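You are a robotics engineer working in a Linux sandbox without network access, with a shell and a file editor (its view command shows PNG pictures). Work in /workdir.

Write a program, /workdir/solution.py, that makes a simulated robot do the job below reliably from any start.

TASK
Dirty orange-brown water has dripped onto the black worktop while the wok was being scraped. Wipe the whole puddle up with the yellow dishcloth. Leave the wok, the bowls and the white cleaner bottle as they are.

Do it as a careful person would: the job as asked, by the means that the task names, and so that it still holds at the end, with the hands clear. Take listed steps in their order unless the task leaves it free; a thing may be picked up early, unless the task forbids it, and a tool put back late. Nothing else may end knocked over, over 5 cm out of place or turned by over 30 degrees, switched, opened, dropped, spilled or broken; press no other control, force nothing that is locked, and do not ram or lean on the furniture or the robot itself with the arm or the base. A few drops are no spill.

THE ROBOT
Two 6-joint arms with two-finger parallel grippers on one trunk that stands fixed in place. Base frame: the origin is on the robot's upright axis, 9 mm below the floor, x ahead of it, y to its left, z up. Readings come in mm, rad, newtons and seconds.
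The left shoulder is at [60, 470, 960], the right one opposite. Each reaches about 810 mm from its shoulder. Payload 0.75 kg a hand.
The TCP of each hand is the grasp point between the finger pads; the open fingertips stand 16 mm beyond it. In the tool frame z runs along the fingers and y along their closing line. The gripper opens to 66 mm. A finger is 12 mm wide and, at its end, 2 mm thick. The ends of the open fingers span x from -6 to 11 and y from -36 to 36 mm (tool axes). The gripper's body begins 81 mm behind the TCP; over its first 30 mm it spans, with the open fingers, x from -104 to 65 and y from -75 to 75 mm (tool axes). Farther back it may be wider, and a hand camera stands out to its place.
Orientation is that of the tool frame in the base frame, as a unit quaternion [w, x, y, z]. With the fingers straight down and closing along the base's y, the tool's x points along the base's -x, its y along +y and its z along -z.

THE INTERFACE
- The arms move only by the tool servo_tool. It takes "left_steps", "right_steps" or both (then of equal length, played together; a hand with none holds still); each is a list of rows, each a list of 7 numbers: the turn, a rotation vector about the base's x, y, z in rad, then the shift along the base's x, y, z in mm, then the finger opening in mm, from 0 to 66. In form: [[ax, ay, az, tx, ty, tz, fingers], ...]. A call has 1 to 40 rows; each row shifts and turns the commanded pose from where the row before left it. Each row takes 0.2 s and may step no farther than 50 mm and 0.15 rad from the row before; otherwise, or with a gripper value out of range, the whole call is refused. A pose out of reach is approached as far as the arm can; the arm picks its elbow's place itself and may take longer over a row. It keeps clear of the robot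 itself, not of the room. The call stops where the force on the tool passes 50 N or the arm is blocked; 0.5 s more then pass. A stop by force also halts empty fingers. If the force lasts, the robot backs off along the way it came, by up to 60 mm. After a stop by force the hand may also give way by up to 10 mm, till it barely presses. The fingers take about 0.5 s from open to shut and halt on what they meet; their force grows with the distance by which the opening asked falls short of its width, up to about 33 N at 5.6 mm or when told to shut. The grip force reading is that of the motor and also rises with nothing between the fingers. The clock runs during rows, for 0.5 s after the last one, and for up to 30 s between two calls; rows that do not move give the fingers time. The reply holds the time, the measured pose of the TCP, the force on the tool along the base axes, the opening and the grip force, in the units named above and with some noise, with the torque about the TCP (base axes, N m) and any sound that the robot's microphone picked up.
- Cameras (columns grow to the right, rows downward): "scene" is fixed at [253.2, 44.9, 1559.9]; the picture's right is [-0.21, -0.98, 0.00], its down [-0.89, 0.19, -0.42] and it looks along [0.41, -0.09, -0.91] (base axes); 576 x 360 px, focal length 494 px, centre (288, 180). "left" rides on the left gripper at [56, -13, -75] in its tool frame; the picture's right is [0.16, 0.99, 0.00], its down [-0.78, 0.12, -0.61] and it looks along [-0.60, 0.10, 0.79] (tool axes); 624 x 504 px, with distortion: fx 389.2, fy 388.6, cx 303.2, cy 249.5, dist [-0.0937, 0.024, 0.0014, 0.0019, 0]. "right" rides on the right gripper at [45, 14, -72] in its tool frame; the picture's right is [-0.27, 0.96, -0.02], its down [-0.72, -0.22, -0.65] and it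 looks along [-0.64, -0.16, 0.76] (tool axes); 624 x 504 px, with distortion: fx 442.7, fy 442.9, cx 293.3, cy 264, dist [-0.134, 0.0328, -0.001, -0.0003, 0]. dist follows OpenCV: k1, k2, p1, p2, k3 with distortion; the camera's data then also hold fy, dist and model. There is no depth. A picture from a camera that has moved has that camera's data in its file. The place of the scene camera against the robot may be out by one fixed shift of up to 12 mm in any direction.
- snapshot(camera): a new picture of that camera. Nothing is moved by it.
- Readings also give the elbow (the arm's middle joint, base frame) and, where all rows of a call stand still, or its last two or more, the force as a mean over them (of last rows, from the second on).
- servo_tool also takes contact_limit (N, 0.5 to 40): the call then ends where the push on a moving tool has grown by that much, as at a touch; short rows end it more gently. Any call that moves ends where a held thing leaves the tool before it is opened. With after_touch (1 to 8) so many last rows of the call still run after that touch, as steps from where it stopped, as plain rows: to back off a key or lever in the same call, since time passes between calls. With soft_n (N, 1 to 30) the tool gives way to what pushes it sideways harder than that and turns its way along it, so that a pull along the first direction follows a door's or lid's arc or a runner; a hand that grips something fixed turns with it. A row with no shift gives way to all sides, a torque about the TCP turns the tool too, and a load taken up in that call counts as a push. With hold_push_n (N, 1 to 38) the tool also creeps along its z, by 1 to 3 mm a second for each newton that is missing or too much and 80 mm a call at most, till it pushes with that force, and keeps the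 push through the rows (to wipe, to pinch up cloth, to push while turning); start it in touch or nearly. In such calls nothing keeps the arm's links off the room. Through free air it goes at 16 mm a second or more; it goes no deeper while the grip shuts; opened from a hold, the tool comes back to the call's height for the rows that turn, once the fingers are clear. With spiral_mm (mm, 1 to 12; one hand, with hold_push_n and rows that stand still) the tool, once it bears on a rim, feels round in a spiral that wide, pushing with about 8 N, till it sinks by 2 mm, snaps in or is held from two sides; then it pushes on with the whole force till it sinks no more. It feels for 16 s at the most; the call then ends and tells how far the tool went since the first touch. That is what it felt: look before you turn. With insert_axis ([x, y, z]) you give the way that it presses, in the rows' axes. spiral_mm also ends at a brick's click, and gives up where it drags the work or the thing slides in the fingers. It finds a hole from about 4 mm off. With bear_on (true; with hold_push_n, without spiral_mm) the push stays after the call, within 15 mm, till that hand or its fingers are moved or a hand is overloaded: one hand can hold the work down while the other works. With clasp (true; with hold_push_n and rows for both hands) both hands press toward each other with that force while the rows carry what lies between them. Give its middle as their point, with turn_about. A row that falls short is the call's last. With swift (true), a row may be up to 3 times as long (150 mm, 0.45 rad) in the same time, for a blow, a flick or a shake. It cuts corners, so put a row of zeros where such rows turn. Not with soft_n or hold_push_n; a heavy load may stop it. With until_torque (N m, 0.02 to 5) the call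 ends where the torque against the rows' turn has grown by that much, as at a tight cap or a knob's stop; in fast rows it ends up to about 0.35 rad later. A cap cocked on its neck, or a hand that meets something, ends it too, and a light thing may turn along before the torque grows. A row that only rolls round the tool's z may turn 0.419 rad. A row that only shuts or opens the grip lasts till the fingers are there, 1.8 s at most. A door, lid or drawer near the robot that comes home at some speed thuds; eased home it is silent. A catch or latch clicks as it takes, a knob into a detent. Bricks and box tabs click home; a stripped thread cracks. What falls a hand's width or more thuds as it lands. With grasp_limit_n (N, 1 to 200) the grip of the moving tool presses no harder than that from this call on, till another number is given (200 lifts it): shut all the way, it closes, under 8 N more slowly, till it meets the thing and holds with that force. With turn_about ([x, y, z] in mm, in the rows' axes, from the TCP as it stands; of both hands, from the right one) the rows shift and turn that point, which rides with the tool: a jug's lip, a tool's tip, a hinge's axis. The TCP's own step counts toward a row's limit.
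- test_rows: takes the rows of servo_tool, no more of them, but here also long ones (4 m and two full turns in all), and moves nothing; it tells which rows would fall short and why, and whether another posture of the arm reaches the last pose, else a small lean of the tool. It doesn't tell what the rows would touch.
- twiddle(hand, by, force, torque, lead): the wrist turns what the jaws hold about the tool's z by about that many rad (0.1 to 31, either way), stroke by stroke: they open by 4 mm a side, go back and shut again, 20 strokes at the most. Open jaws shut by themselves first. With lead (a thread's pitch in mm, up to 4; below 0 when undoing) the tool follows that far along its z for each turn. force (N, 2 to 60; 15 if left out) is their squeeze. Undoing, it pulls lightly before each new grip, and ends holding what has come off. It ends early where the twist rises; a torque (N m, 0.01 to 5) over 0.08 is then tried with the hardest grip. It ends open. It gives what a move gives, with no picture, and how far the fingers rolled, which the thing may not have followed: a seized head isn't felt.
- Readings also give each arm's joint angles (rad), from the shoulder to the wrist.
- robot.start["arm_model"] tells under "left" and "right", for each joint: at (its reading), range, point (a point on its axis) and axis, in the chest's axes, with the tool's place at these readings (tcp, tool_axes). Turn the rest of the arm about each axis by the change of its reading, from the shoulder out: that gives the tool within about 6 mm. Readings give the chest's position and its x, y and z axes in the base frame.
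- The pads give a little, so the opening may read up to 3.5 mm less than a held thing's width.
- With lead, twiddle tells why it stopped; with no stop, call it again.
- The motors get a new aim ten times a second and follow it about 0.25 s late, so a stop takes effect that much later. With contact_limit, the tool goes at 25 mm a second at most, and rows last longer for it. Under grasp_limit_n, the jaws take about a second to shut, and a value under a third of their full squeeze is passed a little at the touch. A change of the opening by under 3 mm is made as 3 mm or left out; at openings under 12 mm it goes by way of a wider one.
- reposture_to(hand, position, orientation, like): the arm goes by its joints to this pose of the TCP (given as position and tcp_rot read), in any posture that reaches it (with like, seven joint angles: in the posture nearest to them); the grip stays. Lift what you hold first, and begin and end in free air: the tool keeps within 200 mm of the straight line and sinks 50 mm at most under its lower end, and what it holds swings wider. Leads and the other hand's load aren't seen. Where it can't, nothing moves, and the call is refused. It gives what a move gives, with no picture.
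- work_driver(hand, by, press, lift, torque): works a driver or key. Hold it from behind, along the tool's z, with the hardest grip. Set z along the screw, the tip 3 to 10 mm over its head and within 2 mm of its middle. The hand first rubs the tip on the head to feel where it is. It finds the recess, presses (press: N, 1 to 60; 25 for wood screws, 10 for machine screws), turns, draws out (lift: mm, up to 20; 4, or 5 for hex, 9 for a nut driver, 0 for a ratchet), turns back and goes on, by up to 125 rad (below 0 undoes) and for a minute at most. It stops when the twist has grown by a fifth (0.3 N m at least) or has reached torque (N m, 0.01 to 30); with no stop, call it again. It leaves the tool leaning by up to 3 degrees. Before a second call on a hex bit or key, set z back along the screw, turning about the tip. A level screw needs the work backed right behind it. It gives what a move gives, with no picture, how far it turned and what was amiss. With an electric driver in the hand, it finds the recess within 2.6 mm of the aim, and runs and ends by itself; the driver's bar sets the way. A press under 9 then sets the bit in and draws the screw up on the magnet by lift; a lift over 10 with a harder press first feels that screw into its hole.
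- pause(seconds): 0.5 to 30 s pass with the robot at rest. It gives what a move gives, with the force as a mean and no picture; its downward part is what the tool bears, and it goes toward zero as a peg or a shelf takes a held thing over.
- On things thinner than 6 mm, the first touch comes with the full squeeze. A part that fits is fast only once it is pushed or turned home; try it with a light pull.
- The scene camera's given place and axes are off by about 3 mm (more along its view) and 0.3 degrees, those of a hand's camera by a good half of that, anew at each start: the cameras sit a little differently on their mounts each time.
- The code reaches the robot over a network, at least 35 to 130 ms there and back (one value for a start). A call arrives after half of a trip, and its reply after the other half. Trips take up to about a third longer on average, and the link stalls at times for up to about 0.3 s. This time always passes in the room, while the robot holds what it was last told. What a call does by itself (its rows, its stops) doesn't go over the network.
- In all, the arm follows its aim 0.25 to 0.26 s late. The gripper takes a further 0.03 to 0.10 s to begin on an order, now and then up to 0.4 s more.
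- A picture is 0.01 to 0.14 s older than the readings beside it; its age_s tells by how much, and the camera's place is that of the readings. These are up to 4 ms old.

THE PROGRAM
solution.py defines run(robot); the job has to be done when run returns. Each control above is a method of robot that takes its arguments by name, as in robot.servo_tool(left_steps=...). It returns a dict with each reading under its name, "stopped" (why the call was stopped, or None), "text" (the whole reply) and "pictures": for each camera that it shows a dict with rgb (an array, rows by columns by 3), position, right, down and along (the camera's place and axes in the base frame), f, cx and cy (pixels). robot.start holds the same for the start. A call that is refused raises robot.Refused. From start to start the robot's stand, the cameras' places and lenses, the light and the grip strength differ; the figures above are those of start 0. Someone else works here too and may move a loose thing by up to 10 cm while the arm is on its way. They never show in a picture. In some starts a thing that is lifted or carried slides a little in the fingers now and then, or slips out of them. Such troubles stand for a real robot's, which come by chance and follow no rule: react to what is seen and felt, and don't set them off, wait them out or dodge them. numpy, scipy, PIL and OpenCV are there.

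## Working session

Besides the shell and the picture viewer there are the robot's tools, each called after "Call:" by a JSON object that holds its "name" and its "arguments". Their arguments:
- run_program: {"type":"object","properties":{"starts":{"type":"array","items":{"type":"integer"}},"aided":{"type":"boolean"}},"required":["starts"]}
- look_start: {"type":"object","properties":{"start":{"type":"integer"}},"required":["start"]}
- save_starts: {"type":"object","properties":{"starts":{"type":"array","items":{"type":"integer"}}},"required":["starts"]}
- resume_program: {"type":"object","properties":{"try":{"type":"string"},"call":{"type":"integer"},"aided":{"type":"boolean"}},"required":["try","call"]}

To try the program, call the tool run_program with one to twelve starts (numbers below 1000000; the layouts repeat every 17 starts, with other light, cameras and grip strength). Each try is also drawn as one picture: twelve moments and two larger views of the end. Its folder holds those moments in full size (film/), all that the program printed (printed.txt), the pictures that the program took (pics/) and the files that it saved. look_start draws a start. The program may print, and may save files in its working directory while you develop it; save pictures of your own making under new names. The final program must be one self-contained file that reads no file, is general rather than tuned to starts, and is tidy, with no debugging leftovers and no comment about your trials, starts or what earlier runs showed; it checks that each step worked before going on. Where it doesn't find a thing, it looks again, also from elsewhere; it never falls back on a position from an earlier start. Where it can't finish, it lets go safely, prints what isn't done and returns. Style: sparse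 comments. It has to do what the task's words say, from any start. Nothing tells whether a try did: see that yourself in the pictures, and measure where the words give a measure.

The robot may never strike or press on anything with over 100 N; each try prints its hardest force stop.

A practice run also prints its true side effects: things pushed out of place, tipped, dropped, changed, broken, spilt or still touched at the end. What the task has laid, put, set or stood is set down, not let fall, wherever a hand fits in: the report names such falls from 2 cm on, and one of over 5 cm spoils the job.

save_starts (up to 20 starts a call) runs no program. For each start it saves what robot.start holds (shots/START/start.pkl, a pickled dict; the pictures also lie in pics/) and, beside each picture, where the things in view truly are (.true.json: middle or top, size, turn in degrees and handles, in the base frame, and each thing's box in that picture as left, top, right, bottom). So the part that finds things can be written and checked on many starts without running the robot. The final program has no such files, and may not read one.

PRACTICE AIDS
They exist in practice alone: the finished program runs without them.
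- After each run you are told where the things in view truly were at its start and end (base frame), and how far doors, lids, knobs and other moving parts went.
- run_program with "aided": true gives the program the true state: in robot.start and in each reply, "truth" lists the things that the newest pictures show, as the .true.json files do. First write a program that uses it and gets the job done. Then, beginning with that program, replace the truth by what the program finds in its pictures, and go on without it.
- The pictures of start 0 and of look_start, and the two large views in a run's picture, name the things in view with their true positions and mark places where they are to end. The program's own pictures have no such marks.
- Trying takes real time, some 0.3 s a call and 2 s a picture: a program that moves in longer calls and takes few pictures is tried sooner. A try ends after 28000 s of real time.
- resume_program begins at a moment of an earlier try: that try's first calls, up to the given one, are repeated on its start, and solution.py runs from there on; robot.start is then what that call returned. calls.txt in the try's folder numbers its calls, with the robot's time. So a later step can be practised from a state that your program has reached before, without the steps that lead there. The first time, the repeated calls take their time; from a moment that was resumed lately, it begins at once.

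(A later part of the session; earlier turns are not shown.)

```bash
cd /workdir && cat dev/master.py | sed -n 1,420p
```

```text
"""Wipes the puddle off the worktop with the yellow dishcloth and puts the cloth back."""
from itertools import product

import cv2
import numpy as np
from scipy import ndimage, sparse
from scipy.sparse.csgraph import connected_components, dijkstra
from scipy.spatial import cKDTree
from scipy.spatial.transform import Rotation

WORKTOP_GUESS = 755.0  # for aiming only: the height to work at is felt at each grasp
CELL, SIZE = 2.0, 520  # top view: mm a cell, cells a side
TALLEST = 205.0
YELLOW = 47.0  # hue in degrees
TRUNK_FRONT, TRUNK_TOP = 180.0, 840.0
TIP = 16.0
TRAVEL, PARK, HOVER = 260.0, 300.0, 80.0
OPEN = 60.0
PRESS = 4.0
PRESS_SAG = 11.0  # how far the command lies below the fingertips after pressing
SPACING, SWING, LEAN = 10.0, np.radians(12), np.radians(7)  # steps between planned poses
TILTS = np.radians(43) - LEAN * np.arange(5)
UP = np.array([0.0, 0.0, 1.0])


class GiveUp(Exception):
    """The job can't be finished."""


class Retry(Exception):
    """A step failed: let go, look again and go on from what is seen."""


def norm(v):
    return np.linalg.norm(v, axis=-1)


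def unit(v):
    return v / np.maximum(norm(v), 1e-9)[..., None]


def bearing(v):
    return np.arctan2(v[1], v[0])


def toward(angle):
    return np.array([np.cos(angle), np.sin(angle)])


def facing(heading, tilt):
    """Fingers down, leaning so that they point toward the heading, their tips level."""
    return Rotation.from_euler("ZY", [heading, np.pi - tilt])


def at(xy, z):
    return np.concatenate([xy[..., :2], np.full(xy.shape[:-1] + (1,), z)], -1)


def way_out(tips, turn):
    """From the worktop back along the fingers, then up over everything."""
    back = -turn.apply(UP)
    high = at(tips + (HOVER + 40) * back, WORKTOP_GUESS + TRAVEL)
    return np.stack([tips, tips + HOVER / 2 * back, tips + HOVER * back, (tips + HOVER * back + high) / 2, high])


def distance_to(mask):
    return CELL * cv2.distanceTransform((~mask).astype(np.uint8), cv2.DIST_L2, 5).clip(0, 2 * SIZE)


def grown(mask, mm):
    return distance_to(mask) <= mm


def opened(mask, mm):
    return grown(~grown(~mask, mm), mm)


def closed(mask, mm):
    return ~opened(~mask, mm)


def area(mask):
    return mask.sum() * CELL ** 2


def blobs(mask, least_area):
    labels, _ = ndimage.label(mask)
    sizes = np.bincount(labels.ravel()) * CELL ** 2
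    return [labels == k for k in range(1, len(sizes)) if sizes[k] >= least_area]


def joined_to(mask, seed):
    labels, _ = ndimage.label(mask)
    return mask & np.isin(labels, np.unique(labels[seed]))


def hull(mask):
    filled = np.zeros(mask.shape, np.uint8)
    cv2.fillConvexPoly(filled, cv2.convexHull(cv2.findNonZero(mask.astype(np.uint8))), 1)
    return filled > 0


def project(camera, points):
    rays = points - camera["position"]
    depth = np.maximum(rays @ camera["along"], 1.0)
    x = np.clip(rays @ camera["right"] / depth, -1.3, 1.3)
    y = np.clip(rays @ camera["down"] / depth, -1.3, 1.3)
    k1, k2 = camera.get("dist", (0.0, 0.0))[:2]
    r2 = np.minimum(x * x + y * y, 1.7)
    bend = 1 + k1 * r2 + k2 * r2 * r2
    u = camera["cx"] + camera["f"] * x * bend
    v = camera["cy"] + camera.get("fy", camera["f"]) * y * bend
    rows, columns = camera["rgb"].shape[:2]
    return u, v, (depth > 1) & (u > 2) & (u < columns - 3) & (v > 2) & (v < rows - 3)


def placed(camera, turn, position):
    axes = {key: turn.apply(np.array(camera[key], float)) for key in ("right", "down", "along")}
    return {**camera, **axes, "position": position}


def blocked(eye, points, centres, radii):
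    """Which of the points lie behind one of the spheres, seen from the eye."""
    offsets = centres - eye
    along = unit(points - eye) @ offsets.T
    return ((along > 0) & (norm(offsets) ** 2 - along ** 2 < radii ** 2)).any(-1)


def white_balance(rgb):
    high, low = rgb.max(2), rgb.min(2)
    neutral = (low > 0.7 * high) & (high > 130) & (high < 250)
    white = rgb[neutral].mean(0) if neutral.sum() > 100 else np.ones(3)
    return (white.mean() / white).astype(np.float32)


class View:
    """A picture laid out on the worktop's plane and sorted by colour."""

    def __init__(self, grid, picture, balance, spheres=None):
        self.eye = np.array(picture["position"], float)
        u, v, self.seen = project(picture, grid)
        rgb = cv2.remap(picture["rgb"].astype(np.float32), u.astype(np.float32),
                        v.astype(np.float32), cv2.INTER_LINEAR)
        self.rgb = cv2.GaussianBlur(rgb, (0, 0), 0.7) * balance
        if spheres is not None:
            self.seen &= ~blocked(self.eye, grid[2::4, 2::4], *spheres).repeat(4, 0).repeat(4, 1)
        self.hue, saturation, self.value = cv2.split(cv2.cvtColor(self.rgb, cv2.COLOR_RGB2HSV))
        self.warmth = self.rgb[..., 0] - self.rgb[..., 2]
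        self.coloured = (saturation > 0.36) & (self.value > 45) & (self.hue < 63)
        self.white = (saturation < 0.25) & (self.value > 160)

    def yellow(self, cloth_hue):
        return self.coloured & (self.hue > cloth_hue - 7)


class Worktop:
    """What has been found on the worktop, as masks over a grid on its plane."""

    def __init__(self, scene):
        self.z = WORKTOP_GUESS
        eye, along = np.array(scene["position"], float), np.array(scene["along"], float)
        self.focus = (eye + along * (self.z - eye[2]) / along[2])[:2]
        self.focus[0] = max(self.focus[0], TRUNK_FRONT + 200)
        self.corner = self.focus - CELL * SIZE / 2
        self.xy = self.corner + CELL * np.moveaxis(np.indices((SIZE, SIZE)), 0, -1)
        self.grid = at(self.xy, self.z)
        self.nothing = np.zeros((SIZE, SIZE), bool)
        self.cloth = self.puddle = self.wet = self.wood = self.things = self.nothing
        self.room = distance_to(self.nothing)
        self.cloth_hue = YELLOW
        self.handle = self.inward = self.along = None

    def cell(self, xy):
        index = np.clip(np.round((xy[..., :2] - self.corner) / CELL).astype(int), 0, SIZE - 1)
        return index[..., 0], index[..., 1]

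    def centre(self, mask):
        return self.xy[mask].mean(0)

    def around(self, xy, mm):
        mask = self.nothing.copy()
        mask[self.cell(xy)] = True
        return grown(mask, mm)

    def likeliest(self, masks):
        return min(masks, default=self.nothing,
                   key=lambda m: norm(self.centre(m) - self.focus) + norm(self.centre(m)) - 2 * np.sqrt(area(m)))

    def find_cloth(self, view):
        yellow = view.yellow(self.cloth_hue)
        found = [hull(b) for b in blobs(closed(opened(yellow, 4), 18), 2000)
                 if np.median(view.value[b]) > 70]
        core = self.likeliest([b for b in found if area(b) < 40000 and yellow[b].mean() > 0.4])
        if not core.any():
            return False
        stained = view.coloured & grown(core, 50) & ~grown(self.wet | self.wood, 6)
        self.cloth = hull(joined_to(opened(stained, 6) | core, core)) if self.puddle.any() else core
        return True

    def find_puddle(self, view):
        self.cloth_hue = np.median(view.hue[self.cloth & view.coloured])
        orange = view.coloured & ~view.yellow(self.cloth_hue) & ~self.cloth
        found = []
        for blob in blobs(opened(orange, 6), 1000):
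            rim = grown(blob, 14) & ~grown(blob | self.cloth, 6)
            shade = view.value[~grown(~blob, 5)]
            if (rim.any() and np.mean(view.value[rim] < 0.75 * np.median(shade)) > 0.8
                    and shade.std() < 0.13 * shade.mean() and distance_to(~blob).max() > 20):
                found.append(blob)
        self.puddle = self.wet = self.likeliest(found)
        return self.puddle.any()

    def find_edge(self, view):
        """The direction of the worktop's front edge: the clearest straight line just before the puddle."""
        middle = self.centre(self.puddle)

        def clarity(angle):
            inward, along = toward(angle), toward(angle + np.pi / 2)
            fronts = (self.xy[self.puddle] @ inward).min() - np.arange(14, 56, 2)
            lines = fronts[:, None, None] * inward + (middle @ along + np.arange(-160, 161, 4))[:, None] * along
            inner, outer = self.cell(lines + 3 * inward), self.cell(lines - 3 * inward)
            contrast = (view.rgb[inner] - view.rgb[outer]) * (view.seen[inner] & view.seen[outer])[..., None]
            return norm(contrast.clip(-8, 8).mean(1)).max()

        angle = max(bearing(middle) + np.radians(np.arange(-40, 41)), key=clarity)
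        self.inward, along = toward(angle), toward(angle + np.pi / 2)
        self.along = along * np.sign(along @ (middle - self.centre(self.cloth)))

    def inland(self, xy):
        """How far the points lie behind the puddle's front end."""
        return xy @ self.inward - (self.xy[self.puddle] @ self.inward).min()

    def find_handle(self, view):
        """The wok's wooden handle, which rises from the sink toward the puddle."""
        brown = view.coloured & (view.hue < self.cloth_hue - 11) & ~grown(self.puddle, 6)
        near = grown(self.cloth, 110)
        found = [b for b in blobs(opened(closed(brown, 4), 6), 700)
                 if area(b) < 7000 and near[b].mean() > 0.5 and view.white[grown(b, 10) & ~b].mean() < 0.2]
        if not found:
            return False
        self.wood = min(found, key=lambda b: norm(self.centre(b) - self.centre(self.cloth)))
        middle = self.centre(self.wood)
        axis = np.linalg.svd(self.xy[self.wood] - middle, full_matrices=False)[2][0]
        axis *= np.sign(axis @ (self.centre(self.puddle) - middle))
        span = (self.xy[self.wood] - middle) @ axis
        ends = at(middle + np.outer([span.min(), span.max() + 5], axis), self.z)
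        self.handle = ends + (view.eye - ends) * np.array([[35.0], [90.0]]) / (view.eye[2] - self.z)
        return True

    def outlines(self, view):
        flat = grown(self.cloth | self.puddle | self.wood, 8)
        black = np.median(view.value[grown(self.puddle, 30) & ~flat])
        light = (view.value > max(1.9 * black, 125)) | (view.coloured & ~view.yellow(self.cloth_hue))
        found = [b for b in blobs(opened(closed(light & ~flat, 6), 26), 0) if self.inland(self.centre(b)) > -80]
        found = np.any([self.nothing] + found, axis=0)
        shaded = opened(closed((view.value > 1.6 * black) & ~flat, 6), 12)
        return joined_to(found | (shaded & grown(found, 30) & (self.inland(self.xy) > -30)), found)

    def hidden(self, view):
        """The worktop behind and beyond the puddle that the view doesn't show."""
        return ~view.seen & (self.inland(self.xy) > 0) & ((self.xy - self.centre(self.puddle)) @ self.along > -70)

    def find_things(self, view):
        """The bowls, the bottle and what may stand unseen. Rims overhang, so outlines are drawn toward the eye."""
        self.things = self.outlines(view) | self.hidden(view)
        behind = self.xy + 24 * unit(self.xy - view.eye[:2])
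        self.room = distance_to(self.things | self.things[self.cell(behind)])

    def find_water(self, view):
        """Renews the wet mask wherever the view shows the bare worktop."""
        near = grown(self.puddle | self.wet, 70) & (self.inland(self.xy) > -25)
        cloth = joined_to(closed(view.coloured, 4), opened(view.yellow(self.cloth_hue), 4) | ~view.seen)
        bare = near & view.seen & ~grown(cloth, 8) & ~grown(self.wood, 30) & ~grown(self.things, 14)
        dry = bare & ~view.coloured
        if area(dry) < 1000:
            return
        warmer = view.warmth - np.percentile(view.warmth[dry], 40)
        lighter = view.rgb[..., 0] - np.median(view.rgb[..., 0][dry])
        drops = blobs(bare & (warmer > 7) & (warmer + 0.5 * lighter > 23) & (view.hue < 63), 12)
        self.wet = np.any([self.wet & ~bare] + drops, axis=0)

    def clearance(self, centres, radii):
        x, z = centres[..., 0], centres[..., 2]
        gap = np.hypot(self.room[self.cell(centres)], np.maximum(z - self.z - TALLEST, 0))
        gap = np.minimum(gap, 15 + np.hypot(np.maximum(x - TRUNK_FRONT, 0), np.maximum(z - TRUNK_TOP, 0)))
        if self.handle is not None:
            root, span = self.handle[0], self.handle[1] - self.handle[0]
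            share = np.clip((centres - root) @ span / (span @ span), -0.6, 1)
            gap = np.minimum(gap, norm(centres - root - share[..., None] * span) - 13)
        return (gap - radii).min(-1)


class Hand:
    """One arm: its readings, its commanded pose and its shape. Places are those of the fingertips."""

    def __init__(self, name, start):
        self.name = name
        self.read(start)
        self.aim, self.aim_turn, self.opening = self.tcp, self.turn, 66.0
        model = start["arm_model"][name]
        shoulder, elbow, wrist = np.array(model["point"])[[1, 3, 5]]
        self.shoulder = shoulder + start["chest position"]
        self.upper, self.fore = norm(elbow - shoulder), norm(wrist - elbow)
        self.length = norm(model["tcp"] - wrist) + TIP
        camera, back = start["pictures"][name], self.turn.inv()
        self.camera = placed(camera, back, back.apply(camera["position"] - self.tcp))

    def read(self, reply):
        w, x, y, z = reply[self.name + "_tcp_rot"]
        self.turn = Rotation.from_quat([x, y, z, w])
        self.tcp = np.array(reply[self.name + "_position"], float)
        self.tip = self.tcp + TIP * self.turn.apply(UP)
        self.width = reply[self.name + "_gripper_width"]

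    def rows(self, tip, turn, step):
        tcp = tip - TIP * turn.apply(UP)
        shift, twist = tcp - self.aim, (turn * self.aim_turn.inv()).as_rotvec()
        count = int(max(norm(shift) / step, norm(twist) / 0.12)) + 1
        self.aim, self.aim_turn = tcp, turn
        return [(np.r_[twist, shift] / count).tolist() + [self.opening]] * count

    def rows_along(self, poses, z, step):
        return [row for pose in poses for row in self.rows(at(pose, z), facing(*pose[2:]), step)]

    def still(self, count):
        return [[0.0] * 6 + [self.opening]] * count

    def joints(self, tips, turn):
        wrist = tips - self.length * turn.apply(UP)
        ahead, span = unit(wrist - self.shoulder), norm(wrist - self.shoulder)[..., None]
        out = np.minimum((self.upper ** 2 - self.fore ** 2 + span ** 2) / (2 * span), self.upper)
        rise = np.sqrt(self.upper ** 2 - out ** 2) * unit(UP - ahead * ahead[..., 2:])
        return self.shoulder + out * ahead + rise, wrist

    def reaches(self, tips, turn):
        """Within reach, with the wrist neither straight nor rolled over."""
        elbow, wrist = self.joints(tips, turn)
        forearm, pointing = unit(wrist - elbow), turn.apply(UP)
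        bend = np.arccos(np.clip(forearm @ pointing, -1, 1))
        under = unit(forearm * forearm[..., 2:] - UP) @ pointing
        return ((norm(wrist - self.shoulder) < 0.965 * (self.upper + self.fore))
                & (norm((wrist - self.shoulder)[..., :2]) > 170)
                & (bend > 0.28) & (bend < 2.0) & (under > -0.4 * np.sin(bend)))

    @staticmethod
    def fingers(opening):
        one = np.array([[2, 1, 10, 9], [0, 6, -10, 16], [14, 10, -30, 15], [-14, 10, -30, 15],
                        [22, 15, -52, 18], [-22, 15, -52, 18]]) + [0, opening / 2, 0, 0]
        return np.vstack([one, one * [1, -1, 1, 1]])

    def spheres(self, tips, turn, opening, whole_arm=False):
        plate = [[x, y, -85, 21] for x, y in product((-24, 24), (-58, -20, 20, 58))]
        body = [[-62, 0, -112, 22], [-90, 0, -108, 28], [0, 0, -135, 42], [0, 0, -170, 42]]
        local = np.vstack([self.fingers(opening), plate, body, [*self.camera["position"], 17]])
        elbow, wrist = self.joints(tips, turn)
        links = [wrist + share * (elbow - wrist) for share in np.arange(0, 1.01 if whole_arm else 0.4, 0.125)]
        if whole_arm:
            links += [elbow + share * (self.shoulder - elbow) for share in np.arange(0.125, 1.01, 0.125)]
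        centres = [tips[..., None, :] + turn.apply(local[:, :3] - TIP * UP), np.stack(links, -2)]
        return np.concatenate(centres, -2), np.r_[local[:, 3], np.full(len(links), 45.0)]

    def finger_spheres(self, tip, turn):
        local = self.fingers(self.opening)
        return tip + turn.apply(local[:, :3] - TIP * UP), local[:, 3]

    def camera_at(self, tip, turn):
        return placed(self.camera, turn, tip + turn.apply(self.camera["position"] - TIP * UP))


class Roadmap:
    """The poses (x, y, heading, tilt) in which one hand can work on the worktop, and the ways between them."""

    SCALE = SPACING / np.array([SPACING, SPACING, SWING, LEAN])

    def __init__(self, top, hand, spots, margin, failures):
        self.top, self.hand = top, hand
        found = []
        for swing, tilt in product(SWING * np.arange(-9, 10), TILTS):
            heading = bearing(top.focus - hand.shoulder[:2]) + swing
            turn = facing(heading, tilt)
            way = way_out(at(spots, top.z + 15), turn)
            way = way[:, hand.reaches(way, turn).all(0)]
            room = np.minimum(top.clearance(*hand.spheres(way[0], turn, 8.0)),
                              top.clearance(*hand.spheres(way[1:], turn, OPEN)).min(0))
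            found.append(np.column_stack([way[0, :, :2], np.tile([heading, tilt], (len(room), 1)), room])[room > 10])
        found = np.vstack(found)
        self.poses, self.room = found[:, :4], found[:, 4]
        for pose in failures:
            self.room = np.minimum(self.room, 10 + 0.6 * norm((self.poses - pose) * self.SCALE))
        self.linked = self.free = np.zeros(len(found), bool)
        if len(found):
            points, lack = self.poses * self.SCALE, np.maximum(margin - self.room, 0)
            a, b = cKDTree(points).query_pairs(1.5 * SPACING, output_type="ndarray").T
            effort = norm(points[a] - points[b]) * (1 + 0.15 * (lack[a] + lack[b]))
            self.graph = sparse.csr_matrix((effort, (a, b)), shape=(len(points),) * 2)
            groups = connected_components(self.graph, directed=False)[1]
            self.linked = groups == np.bincount(groups).argmax()
            self.free = self.linked & (lack == 0)

    def shortfall(self, points):
        return cKDTree(np.unique(self.poses[self.free, :2], axis=0)).query(points)[0]

    def best_grasp(self, homeward):
        """The cost and the pose of the best pinch: well inside the cloth and clear of everything."""
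        top, xy = self.top, self.poses[:, :2]
        depth = distance_to(~top.cloth)
        on_cloth = self.linked & (depth[top.cell(xy)] > min(18, 0.6 * depth.max()))
        if not (on_cloth.any() and self.free.any()):
            return np.inf, None
        poses, xy = self.poses[on_cloth], xy[on_cloth]
        side = OPEN / 2 * toward(poses[:, 2] + np.pi / 2).T
        footing = np.minimum(depth[top.cell(xy + side)], depth[top.cell(xy - side)])
        cost = (2 * np.maximum(28 - self.room[on_cloth], 0) - np.minimum(footing, 22)
                - 0.7 * np.minimum(depth[top.cell(xy)], 45) + 0.4 * self.shortfall(xy + homeward)
                + 0.08 * norm(xy - top.focus) + 30 * np.sin(poses[:, 3]) ** 2)
        return cost.min(), poses[cost.argmin()]

    def route(self, start, goal, step):
        """Evenly spaced poses from the start to the free pose nearest the goal, which is a pose or a place."""
        first = np.where(self.linked, norm((self.poses - start) * self.SCALE), np.inf).argmin()
```

```bash
cd /workdir && cat dev/master.py | sed -n 420,840p
```

```text
        first = np.where(self.linked, norm((self.poses - start) * self.SCALE), np.inf).argmin()
        effort, before = dijkstra(self.graph, directed=False, indices=first, return_predecessors=True)
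        miss = norm((self.poses[:, :len(goal)] - goal) * [1, 1, 20, 20][:len(goal)])
        chain = [np.where(self.free, miss + 0.15 * effort + 12 * np.sin(self.poses[:, 3]) ** 2, np.inf).argmin()]
        while chain[-1] != first:
            chain.append(before[chain[-1]])
        path = np.vstack([start, self.poses[chain[-2::-1] or chain]])
        run_up = np.r_[0, np.cumsum(norm(np.diff(path, axis=0) * self.SCALE))]
        marks = np.linspace(0, run_up[-1], int(run_up[-1] / step) + 2)[1:]
        return np.column_stack([np.interp(marks, run_up, column) for column in path.T])


class Job:
    def __init__(self, robot):
        self.robot = robot
        pictures = robot.start["pictures"]
        self.hands = [Hand(name, robot.start) for name in ("left", "right")]
        self.balance = {name: white_balance(picture["rgb"]) for name, picture in pictures.items()}
        self.top = Worktop(pictures["scene"])
        self.scene = self.lookout = self.home = None
        self.hand = self.roadmap = self.pose = None
        self.level, self.lowest = self.top.z + 10, np.inf
        self.surveyed, self.wipes, self.failures = False, 0, []

    # Moving

    def play(self, rows, may_stop=False, **options):
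        """Plays each hand's rows and tells why they were stopped, if they were."""
        count, stopped = max(map(len, rows.values())), None
        rows = {hand: steps + hand.still(count - len(steps)) for hand, steps in rows.items()}
        for first in range(0, count, 40):
            part = {hand.name + "_steps": steps[first:first + 40] for hand, steps in rows.items()}
            try:
                reply = self.robot.servo_tool(**part, **options)
            except self.robot.Refused as refusal:
                stopped = str(refusal)
                break
            for hand in self.hands:
                hand.read(reply)
            stopped = reply["stopped"] or ("a pose is out of reach" if "out of reach" in reply["text"] else None)
            if stopped:
                break
        if not stopped and any(norm(hand.tcp - hand.aim) > 70 for hand in rows):
            stopped = "the arm didn't follow"
        if stopped:
            for hand in rows:
                hand.aim = hand.tcp
                hand.aim_turn = hand.aim_turn if "contact_limit" in options else hand.turn
            if not may_stop:
                raise Retry(stopped)
        return stopped

    def move(self, rows, **options):
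        return self.play({self.hand: rows}, **options)

    def press(self, rows):
        self.move(rows, hold_push_n=PRESS, insert_axis=[0, 0, -1])
        self.hand.aim = at(self.hand.aim, self.hand.tcp[2] - PRESS_SAG)

    def rise(self, hand):
        """Rows that take a hand up, drawing it in as far as its reach demands."""
        homeward = at(unit((hand.shoulder - hand.tip)[:2]), 0)
        tips = at(hand.tip, self.top.z + TRAVEL + 15) + np.arange(0, 121, 20)[:, None] * homeward
        reached = hand.reaches(tips, hand.turn)
        return hand.rows(tips[reached.argmax() if reached.any() else 2], hand.aim_turn, 35) + hand.still(1)

    def travel(self, poses):
        """Takes hands to poses high over the worktop."""
        rows = {}
        for hand, (tip, turn) in poses.items():
            hand.opening = 66.0
            if norm(tip - hand.tip) > 25 or (turn * hand.turn.inv()).magnitude() > 0.1:
                rows[hand] = self.rise(hand) if hand.tip[2] < self.top.z + TALLEST + 25 else []
                rows[hand] += hand.rows(tip, turn, 40)
        if rows:
            self.play(rows)

    # Looking

    def picture(self, camera):
        return self.robot.snapshot(camera=camera)["pictures"][camera]

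    def sight_lines(self):
        """Points round the work, each with how much it matters to see it."""
        top = self.top
        if top.puddle.any():
            gap = np.minimum(distance_to(top.puddle), 3 * distance_to(top.cloth))
            gap += 3 * np.maximum(-top.inland(top.xy) - 40, 0)
        else:
            gap = distance_to(top.cloth | top.around(top.focus, 150))
        points, gap = top.grid[::10, ::10], gap[::10, ::10]
        return points[gap < 220], np.exp(-gap[gap < 220] / 60)

    def parking(self, hand):
        points, weights = self.sight_lines()
        eye, turn = self.robot.start["pictures"]["scene"]["position"], facing(0, 0)

        def cost(tip):
            centres, radii = hand.spheres(tip, turn, 66.0, whole_arm=True)
            return (weights @ blocked(eye, points, centres, radii + 10) + 0.01 * norm(tip - hand.tip)
                    + 0.1 * max(420 - norm(tip[:2] - self.top.focus), 0))

        outward = np.sign(hand.shoulder[1])
        return min((at(hand.shoulder[:2] + 240 * toward(outward * angle), self.top.z + PARK)
                    for angle in np.radians(np.arange(-60, 61, 15))), key=cost), turn

    def vantage(self, hand):
        points, weights = self.sight_lines()
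        focus, best = self.top.focus, (-np.inf, None)
        options = product(np.radians([-45, -25, 0, 25, 45]), (90, 140, 200, 280, 400),
                          np.radians([-30, -15, 0, 15, 30]), np.radians([-10, 0, 10, 20, 30]))
        for side, back, swing, tilt in options:
            heading = bearing(focus) + side
            pose = at(focus - back * toward(heading), self.top.z + 350), facing(heading + swing, tilt)
            if hand.reaches(*pose) and pose[0][0] > TRUNK_FRONT:
                camera = hand.camera_at(*pose)
                shown = project(camera, points)[2] & ~blocked(camera["position"], points, *hand.finger_spheres(*pose))
                score = weights @ shown / weights.sum() - 0.0002 * back - 0.03 * abs(side)
                best = max(best, (score, pose), key=lambda pair: pair[0])
        return best[1]

    def scene_view(self, allowance=20):
        shapes = [hand.spheres(hand.tip, hand.turn, hand.width, whole_arm=True) for hand in self.hands]
        centres, radii = (np.concatenate(part) for part in zip(*shapes))
        return View(self.top.grid, self.picture("scene"), self.balance["scene"], (centres, radii + allowance))

    def hand_view(self, hand, picture, fix):
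        eye = picture["position"]
        centres, radii = hand.finger_spheres(hand.tip, hand.turn)
        return View(self.top.grid, placed(picture, fix, eye), self.balance[hand.name],
                    (eye + fix.apply(centres - eye), radii))

    def line_up(self, hand, picture, scene):
        """The turn of a hand's camera that lays the cloth and the water where the scene camera shows them."""
        top, fix, reach = self.top, Rotation.identity(), 35
        warm = (scene.warmth > 22) & (scene.hue < 63)
        shown = np.where(warm, 1.0, np.where(scene.white, 0.0, -1.0)) * scene.seen
        for swings in (np.arange(-9, 10, 3), np.arange(-2, 3)):
            view = self.hand_view(hand, picture, fix)
            if not (top.find_cloth(view) and (top.puddle.any() or top.find_puddle(view))):
                break
            marks = (view.coloured & grown(top.cloth | top.puddle, 40)).astype(np.float32)
            middle = top.centre(marks > 0)
            trials = []
            for swing in swings:
                pivot = ((middle - top.corner) / CELL)[::-1].tolist()
                turned = cv2.warpAffine(marks, cv2.getRotationMatrix2D(pivot, float(swing), 1), (SIZE, SIZE))
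                fit = cv2.matchTemplate(shown.astype(np.float32), turned[reach:-reach, reach:-reach], cv2.TM_CCORR)
                trials.append((fit.max(), swing, np.unravel_index(fit.argmax(), fit.shape)))
            score, swing, index = max(trials)
            if not self.surveyed:
                top.puddle = top.nothing
            if score < 0.2 * marks.sum():
                break
            ray = at(middle, top.z) - picture["position"]
            yaw = Rotation.from_euler("z", swing, degrees=True)
            lean = np.cross(unit(yaw.apply(ray)), unit(ray + at(CELL * (np.array(index) - reach), 0)))
            fix = Rotation.from_rotvec(lean) * yaw * fix
        return fix

    def look(self, lookout):
        """A view from the scene camera or, given a lookout, from that hand's camera."""
        self.travel({hand: self.parking(hand) for hand in self.hands})
        self.scene = self.scene_view()
        if lookout is None:
            return self.scene
        hand = lookout["hand"]
        self.travel({hand: lookout["pose"]})
        picture = self.picture(hand.name)
        if "fix" not in lookout:
            self.balance[hand.name] = white_balance(picture["rgb"])
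            lookout["fix"] = self.line_up(hand, picture, self.scene)
        return self.hand_view(hand, picture, lookout["fix"])

    def lookouts(self):
        yield self.lookout
        yield None
        for hand in sorted(self.hands, key=lambda h: norm(h.shoulder[:2] - self.top.focus)) * 2:
            pose = self.vantage(hand)
            if pose is not None:
                yield {"hand": hand, "pose": pose}

    def discover(self, view):
        """Finds the work afresh, and rates from 0 to 1 how well the view shows it."""
        top = self.top
        top.puddle = top.wet = top.wood = top.nothing
        top.cloth_hue, top.handle = YELLOW, None
        if not top.find_cloth(view):
            return 0.0
        has_puddle = top.find_puddle(view)
        top.focus = top.centre(top.cloth)
        if not has_puddle:
            return 0.0
        top.focus = 0.35 * top.focus + 0.65 * top.centre(top.puddle)
        top.find_edge(view)
        has_handle = top.find_handle(view)
        top.find_things(view)
        from_front = (view.eye[:2] - top.focus) @ top.inward < 0
        whole = view.seen[grown(top.cloth | top.puddle, 10)].mean() > 0.97
        surroundings = min(distance_to(top.hidden(view))[top.puddle].min() / 90, 1)
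        return np.mean([1, has_handle, from_front, whole, surroundings])

    def first_survey(self):
        view = View(self.top.grid, self.robot.start["pictures"]["scene"], self.balance["scene"])
        best = (0.1 * self.discover(view), None, view)
        for lookout in self.lookouts():
            view = self.look(lookout)
            best = max(best, (self.discover(view), lookout, view), key=lambda entry: entry[0])
            if best[0] > 0.95:
                break
        rating, self.lookout, best_view = best
        if not rating:
            raise GiveUp("the cloth or the puddle is nowhere to be seen")
        self.surveyed = True
        if best_view is not view:
            self.discover(best_view)
            self.survey()

    def survey(self):
        for lookout in self.lookouts():
            view = self.look(lookout)
            if self.top.find_cloth(view):
                self.top.find_things(view)
                self.top.find_water(view)
                return
        raise GiveUp("the cloth is nowhere to be seen")

    def check_unmoved(self, cloth_too):
        top, before, now = self.top, self.scene, self.scene_view()
        changed = top.outlines(now) & ~grown(top.outlines(before), 12) & now.white & ~before.white
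        if cloth_too:
            changed |= ((now.yellow(top.cloth_hue) ^ before.yellow(top.cloth_hue))
                        & (now.coloured ^ before.coloured) & grown(top.cloth, 110))
        if area(opened(changed & now.seen & before.seen & top.around(top.focus, 320), 6)) > 500:
            raise Retry("something has been moved")

    # Planning

    def resting_place(self):
        """Where the cloth lies, or beside the puddle if it lies on it."""
        puddle = self.top.centre(self.top.puddle)
        offset = self.top.centre(self.top.cloth) - puddle
        return puddle + unit(offset) * max(norm(offset), 150)

    def plan(self, margin):
        """Chooses the hand, and gives the poses in which it takes the cloth and leaves it."""
        top = self.top
        home = self.resting_place() if self.home is None else self.home
        # A dragged cloth trails behind the fingers, so they go a little beyond its place.
        homeward = home - top.centre(top.cloth) + 20 * unit(home - top.centre(top.puddle)) + 10 * top.inward
        zone = hull(grown(top.puddle | top.wet, 55) | top.cloth | top.around(home, 80))
        zone = (zone & (top.inland(top.xy) > 8)) | (top.cloth & (top.inland(top.xy) > -12))
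        marks = SPACING * np.arange(-40, 41)
        front = top.focus + (12 - top.inland(top.focus)) * top.inward
        spots = (front + marks[:, None, None] * top.inward + marks[:, None] * top.along).reshape(-1, 2)
        to_cover = top.xy[::3, ::3][(grown(top.wet, 15) & zone)[::3, ::3]]
        options = []
        for hand in self.hands:
            roadmap = Roadmap(top, hand, spots[zone[top.cell(spots)]], margin, self.failures)
            cost, grasp = roadmap.best_grasp(homeward)
            if grasp is not None:
                gaps = roadmap.shortfall(to_cover) if len(to_cover) else np.zeros(1)
                options.append((cost + 1.5 * gaps.mean() + 0.3 * gaps.max(), roadmap, grasp))
        if not options:
            raise Retry("no hand can get at the cloth")
        _, self.roadmap, grasp = min(options, key=lambda option: option[0])
        return grasp, grasp + [*homeward, 0, 0]

    def strokes(self):
        """Ends of strokes over the water: its middle, then lane by lane from back to front, and the middle again."""
        top = self.top
        length, width = top.xy[top.wet] @ top.along, top.xy[top.wet] @ top.inward
        middle, half = (width.min() + width.max()) / 2 + 5, max(np.ptp(width) / 2 - 10, 20)
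        lanes = middle + np.linspace(half, -half, 2 * int(np.ceil(half / 40)))
        span = [length.min() - 25, length.max() + 40]
        return [lane * top.inward + end * top.along for count, lane in enumerate([middle, *lanes, middle])
                for end in (span[::-1] if count % 2 else span)]

    # Working

    def check_grip(self):
        if self.hand.width < 1.2:
            raise Retry("the cloth isn't in the fingers")

    def bear_down(self):
        hand = self.hand
        for _ in range(7):
            before = hand.tip[2]
            self.press(hand.still(4))
            if hand.tip[2] < self.top.z - 25:
                break
            if before - hand.tip[2] < 1.5 and hand.tip[2] < self.level + 25:
                self.level, self.lowest = hand.tip[2], min(self.lowest, hand.tip[2])
                return
        raise Retry("the fingers didn't come down on the worktop")

    def take_cloth(self, grasp):
        hand, turn = self.roadmap.hand, facing(*grasp[2:])
        above, _, hover, _, high = way_out(at(grasp, self.level + 10), turn)
        self.travel({other: self.parking(other) for other in self.hands if other is not hand})
        self.hand, self.pose, hand.opening = hand, grasp, OPEN
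        self.move(hand.rows(high, turn, 40) + hand.still(1) + hand.rows(hover, turn, 30))
        if norm(hand.tip - hover) > 14:
            hand.aim = hand.aim + 0.7 * (hand.tip - hover)
            self.move(hand.rows(hover, turn, 15))
        if norm(hand.tip - hover) > 25:
            raise Retry("the hand didn't get to the cloth")
        self.check_unmoved(cloth_too=True)
        self.move(hand.rows(above, turn, 10))
        self.move(hand.rows(above - 25 * UP, turn, 5), contact_limit=8, may_stop=True)
        self.bear_down()
        if self.home is None:
            self.home = self.resting_place()
        hand.opening = 0.0
        self.press(hand.still(3))
        self.check_grip()

    def slide(self, goal):
        """Eases the pressure and draws the cloth along the worktop."""
        hand, path = self.hand, self.roadmap.route(self.pose, goal, 12)
        rows = hand.rows_along([self.pose], self.level + 26, 20) + hand.rows_along(path, self.level + 18, 20)
        self.pose = path[-1]
        self.move(rows + hand.rows_along([self.pose], self.level - 6, 12))
        self.check_grip()

    def rub(self, goal, step):
        """Presses the cloth along to the goal, and makes up for what friction holds the hand back by."""
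        hand, path = self.hand, self.roadmap.route(self.pose, goal, step)
        self.pose = path[-1]
        self.press(hand.rows_along(path, hand.tip[2] - PRESS_SAG, 10))
        self.check_grip()
        lag = self.pose[:2] - hand.tip[:2]
        if hand.tip[2] < self.lowest - 20 or norm(lag) > 45:
            raise Retry("the hand left its stroke")
        if norm(lag) > 10:
            self.press(hand.rows_along([self.pose + [*lag, 0, 0]], hand.tip[2] - PRESS_SAG, 8))

    def wipe(self):
        top, ends = self.top, self.strokes()
        self.check_unmoved(cloth_too=False)
        self.slide(ends[0])
        self.bear_down()
        passed = [self.hand.tip]
        for count, end in enumerate(ends[1:]):
            self.rub(end, 8 if count else 6)
            passed.append(self.hand.tip)
        top.wet = top.wet & ~hull(top.around(np.array(passed), 40))
        self.wipes += 1

    def let_go(self):
        hand = self.hand
        if hand is None:
            return
        if hand.opening == 0:
            hand.opening = 45.0
            self.move(hand.still(2), may_stop=True)
        _, _, hover, _, high = way_out(hand.tip, hand.aim_turn)
        if hover[2] < high[2]:
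            self.move(hand.rows(hover, hand.aim_turn, 20) + hand.rows(high + 20 * UP, hand.aim_turn, 35), may_stop=True)
        self.hand = None

    def use_cloth(self, margin):
        top = self.top
        grasp, rest = self.plan(margin)
        self.take_cloth(grasp)
        if self.is_dry():
            self.slide(rest)
        elif (self.roadmap.shortfall(top.xy[top.wet]).max() > 60
              and norm(top.centre(top.cloth) - top.centre(top.wet)) > 110):
            # This hand can't cover the water: bring the cloth to where the other can take it.
            self.slide(top.centre(top.wet))
        else:
            for _ in range(2):
                self.wipe()
                self.slide(rest)
                if self.lookout is None:
                    top.find_water(self.scene_view(allowance=-8))
                if self.is_dry():
                    break

    def is_dry(self):
        """A speck that outlasts several wipes is taken for a mark in the worktop."""
        return area(self.top.wet) <= 20 * max(self.wipes - 2, 0)

    def cloth_is_back(self):
        top = self.top
        return norm(top.centre(top.cloth) - self.home) < 50 and top.cloth[top.puddle].mean() < 0.15

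    def work(self):
        tidied = 0
        for margin in (28, 28, 28, 24, 24, 20, 20, 20, 16, 16, None):
            try:
                if self.surveyed:
                    self.survey()
                else:
                    self.first_survey()
                if self.is_dry() and (self.cloth_is_back() or tidied == 2):
                    return
                if margin is not None:
                    tidied += self.is_dry()
                    self.use_cloth(margin)
            except Retry as trouble:
                print("Starting over:", trouble)
                if self.hand is not None:
                    self.failures.append(self.pose)
            self.let_go()
        raise GiveUp("no attempts are left")


def run(robot):
    job = Job(robot)
    try:
        job.work()
        print("The puddle is wiped up" + ("." if job.cloth_is_back() else ", but the cloth isn't back in its place."))
    except GiveUp as reason:
        job.let_go()
        wiped = job.home is not None and job.is_dry()
        print("Not done:", "the cloth isn't put back;" if wiped else "the puddle isn't all wiped up;", reason)
```

View /workdir/dev/sheet.png

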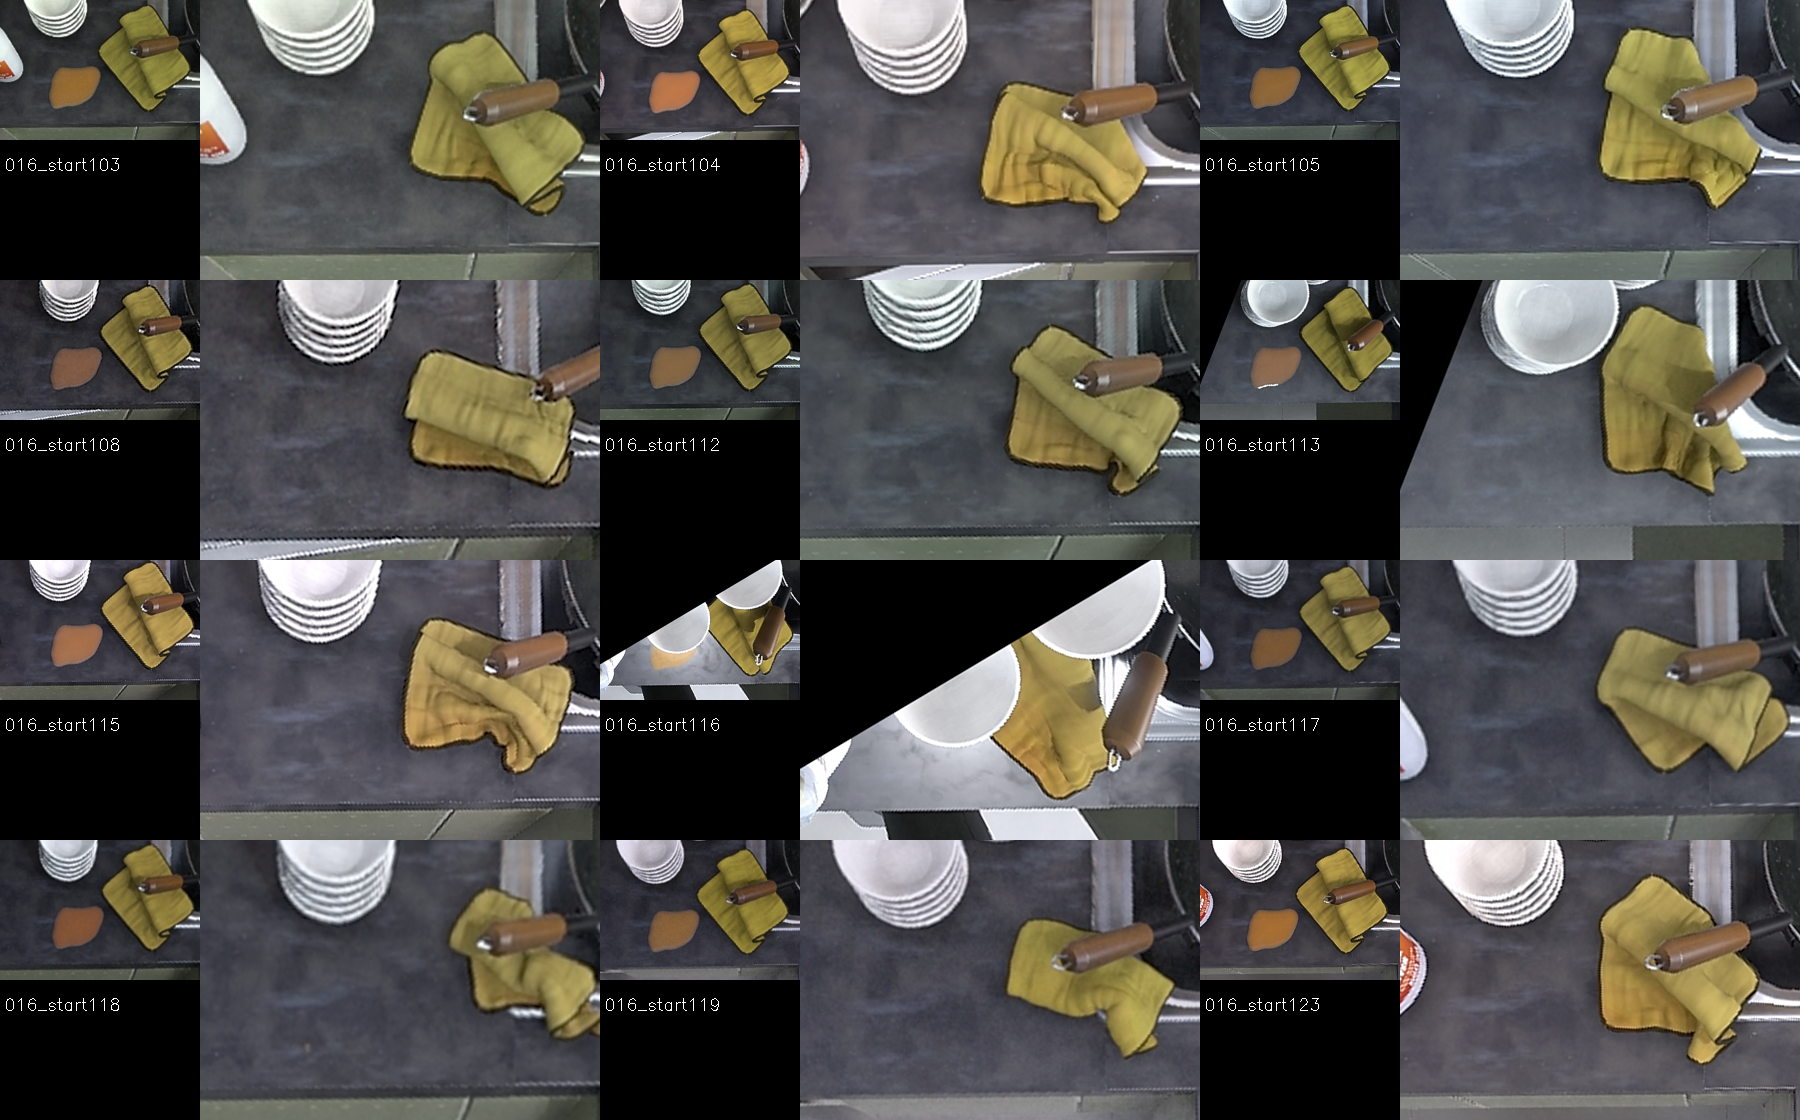

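```bash
cd /workdir && ls runs/016_start108 runs/016_start108/pics runs/016_start108/film; cat runs/016_start108/printed.txt; cat runs/016_start108/calls.txt | cut -c1-200; cat runs/016_start108/log.txt | cut -c1-220
```

```text
runs/016_start108:
calls.txt
film
film.png
log.txt
pics
printed.txt
solution.py
top_01_discover.png
top_02_discover.png
top_03_water.png
top_04_water.png

runs/016_start108/film:
00_0s.png
01_3s.png
02_7s.png
03_16s.png
04_21s.png
05_28s.png
06_34s.png
07_44s.png
08_51s.png
09_62s.png
10_62s.png
11_62s.png

runs/016_start108/pics:
000_left.json
000_left.png
000_right.json
000_right.png
000_scene.json
000_scene.png
002_scene.json
002_scene.png
004_scene.json
004_scene.png
010_scene.json
010_scene.png
028_scene.json
028_scene.png
033_scene.json
033_scene.png
The puddle is wiped up.
1 2.7 s servo_tool
2 2.7 s snapshot
3 7.3 s servo_tool
4 7.4 s snapshot
5 9.6 s servo_tool
6 11.6 s servo_tool
7 13.0 s servo_tool
8 15.7 s servo_tool
9 15.8 s snapshot
10 20.0 s servo_tool
11 21.4 s servo_tool
12 28.1 s servo_tool
13 29.4 s servo_tool
14 34.4 s servo_tool
15 35.3 s servo_tool
16 37.9 s servo_tool
17 38.8 s servo_tool
18 44.1 s servo_tool
19 45.7 s servo_tool
20 50.6 s servo_tool
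21 55.4 s servo_tool
22 55.4 s snapshot
23 56.7 s servo_tool
24 59.4 s servo_tool
25 61.6 s servo_tool
26 61.6 s snapshot
discover 1.0 cloth 23000.0 puddle 5312.0
   2.7 travel/look          l n= 9 tip [ 295.  403. 1059.] err [ 4. -5.  4.] rot [-0.  0. -0.] F [13. -5.  5.] w 65.9 ht [-127.    1.]  
   2.7 travel/look          r n= 9 tip [ 304. -471. 1057.] err [ 4. -1.  2.] rot [0. 0. 0.] F [13.  1.  5.] w 65.9 ht [127.   1.]  
discover 1.0 cloth 23060.0 puddle 5268.0
plan right [ 363. -147.] [18. 29.] inward -1.0
   7.3 take_cloth/use_cloth r n=15 tip [ 324. -158.  854.] err [-2.  1.  9.] rot [ 1. -0.  0.] F [0. 3. 6.] w 59.9 ht [19. 29.]  
   9.6 take_cloth/use_cloth r n= 8 tip [ 358. -151.  778.] err [-5. -4.  3.] rot [-0.  0.  0.] F [-7. -8.  8.] w 59.9 ht [17. 29.]  
  11.6 take_cloth/use_cloth r n= 6 tip [ 361. -149.  762.] err [-2. -2. 12.] rot [-0. -1.  1.] F [ 0. -0. -0.] w 59.9 ht [18. 30.] stopped in row 6 (right hand): the force on the tool changed by as much as was asked; the
  13.0 bear_down/take_cloth r n= 4 tip [ 362. -148.  763.] err [1. 1. 1.] rot [ 1. -1.  1.] F [-5. -5. 11.] w 59.9 ht [19. 30.]  
  15.7 take_cloth/use_cloth r n= 3 tip [ 363. -148.  762.] err [ 2.  2. 11.] rot [ 1. -1.  0.] F [-2. -3.  8.] w 4.8 ht [18. 30.]  
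  20.0 slide/wipe           r n=18 tip [364. -58. 766.] err [-1. -1.  9.] rot [-1. -1.  1.] F [ -7. -14.  11.] w 4.4 ht [-18.  30.]  
  21.4 bear_down/wipe       r n= 4 tip [364. -58. 766.] err [-1. -1.  9.] rot [-1. -1.  1.] F [ -8. -14.  10.] w 4.4 ht [-18.  30.]  
  28.1 rub/wipe             r n=30 tip [372.  91. 763.] err [ 5. -2.  7.] rot [ 1. -0. -0.] F [ -9. -24.  10.] w 4.4 ht [30. 30.]  
  29.4 rub/wipe             r n= 4 tip [383. 100. 763.] err [-3.  7. 12.] rot [ 1. -0.  1.] F [ 2. 17.  7.] w 4.4 ht [31. 37.]  
  34.4 rub/wipe             r n=22 tip [387. -47. 767.] err [ 2. 11. 14.] rot [ 1. -2.  3.] F [-5. -8. 14.] w 4.4 ht [-15.  45.]  
  35.3 rub/wipe             r n= 2 tip [384. -56. 766.] err [ 2. 12. 10.] rot [ 0. -2.  2.] F [ 6. 20.  7.] w 4.4 ht [-15.  45.]  
  37.9 rub/wipe             r n=10 tip [349. -55. 760.] err [14.  2.  5.] rot [ 0. -3.  0.] F [13. 13. 10.] w 4.4 ht [-15.  17.]  
  38.8 rub/wipe             r n= 2 tip [336. -57. 760.] err [15.  2. 10.] rot [ 1. -2.  0.] F [13. 14. 10.] w 4.4 ht [-14.  17.]  
  44.1 rub/wipe             r n=23 tip [339.  90. 760.] err [ 2. -3. 11.] rot [ 0. -0. -0.] F [ -8. -21.  10.] w 4.4 ht [41. 22.]  
  45.7 rub/wipe             r n= 5 tip [365.  97. 762.] err [-2.  4. 13.] rot [ 1. -1.  1.] F [-10. -21.  11.] w 4.4 ht [32. 30.]  
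  50.6 rub/wipe             r n=22 tip [364. -48. 763.] err [-0.  9. 12.] rot [ 1. -2.  2.] F [-6. -9. 11.] w 4.4 ht [-14.  30.]  
  55.4 slide/use_cloth      r n=21 tip [ 374. -165.  764.] err [1. 2. 4.] rot [ 1. -0.  0.] F [-4. -4.  7.] w 4.4 ht [18. 37.]  
water 0.0 cloth 23060.0 [ 414. -132.] home [ 414. -132.]
  56.7 let_go/work          r n= 2 tip [ 375. -165.  764.] err [2. 2. 4.] rot [ 1. -0.  0.] F [-2. -0.  7.] w 45.5 ht [18. 37.]  
  59.4 let_go/work          r n=11 tip [ 310. -187. 1024.] err [  3.  -1. -10.] rot [-1.  0.  0.] F [ 2.  1. -9.] w 45.5 ht [16. 35.]  
  61.6 travel/look          r n= 8 tip [ 300. -465. 1057.] err [0. 5. 2.] rot [ 1. -1.  0.] F [ -9.  -0. -10.] w 65.9 ht [36.  1.]  
water 0.0 cloth 17396.0 [ 389. -126.] home [ 414. -132.]
```

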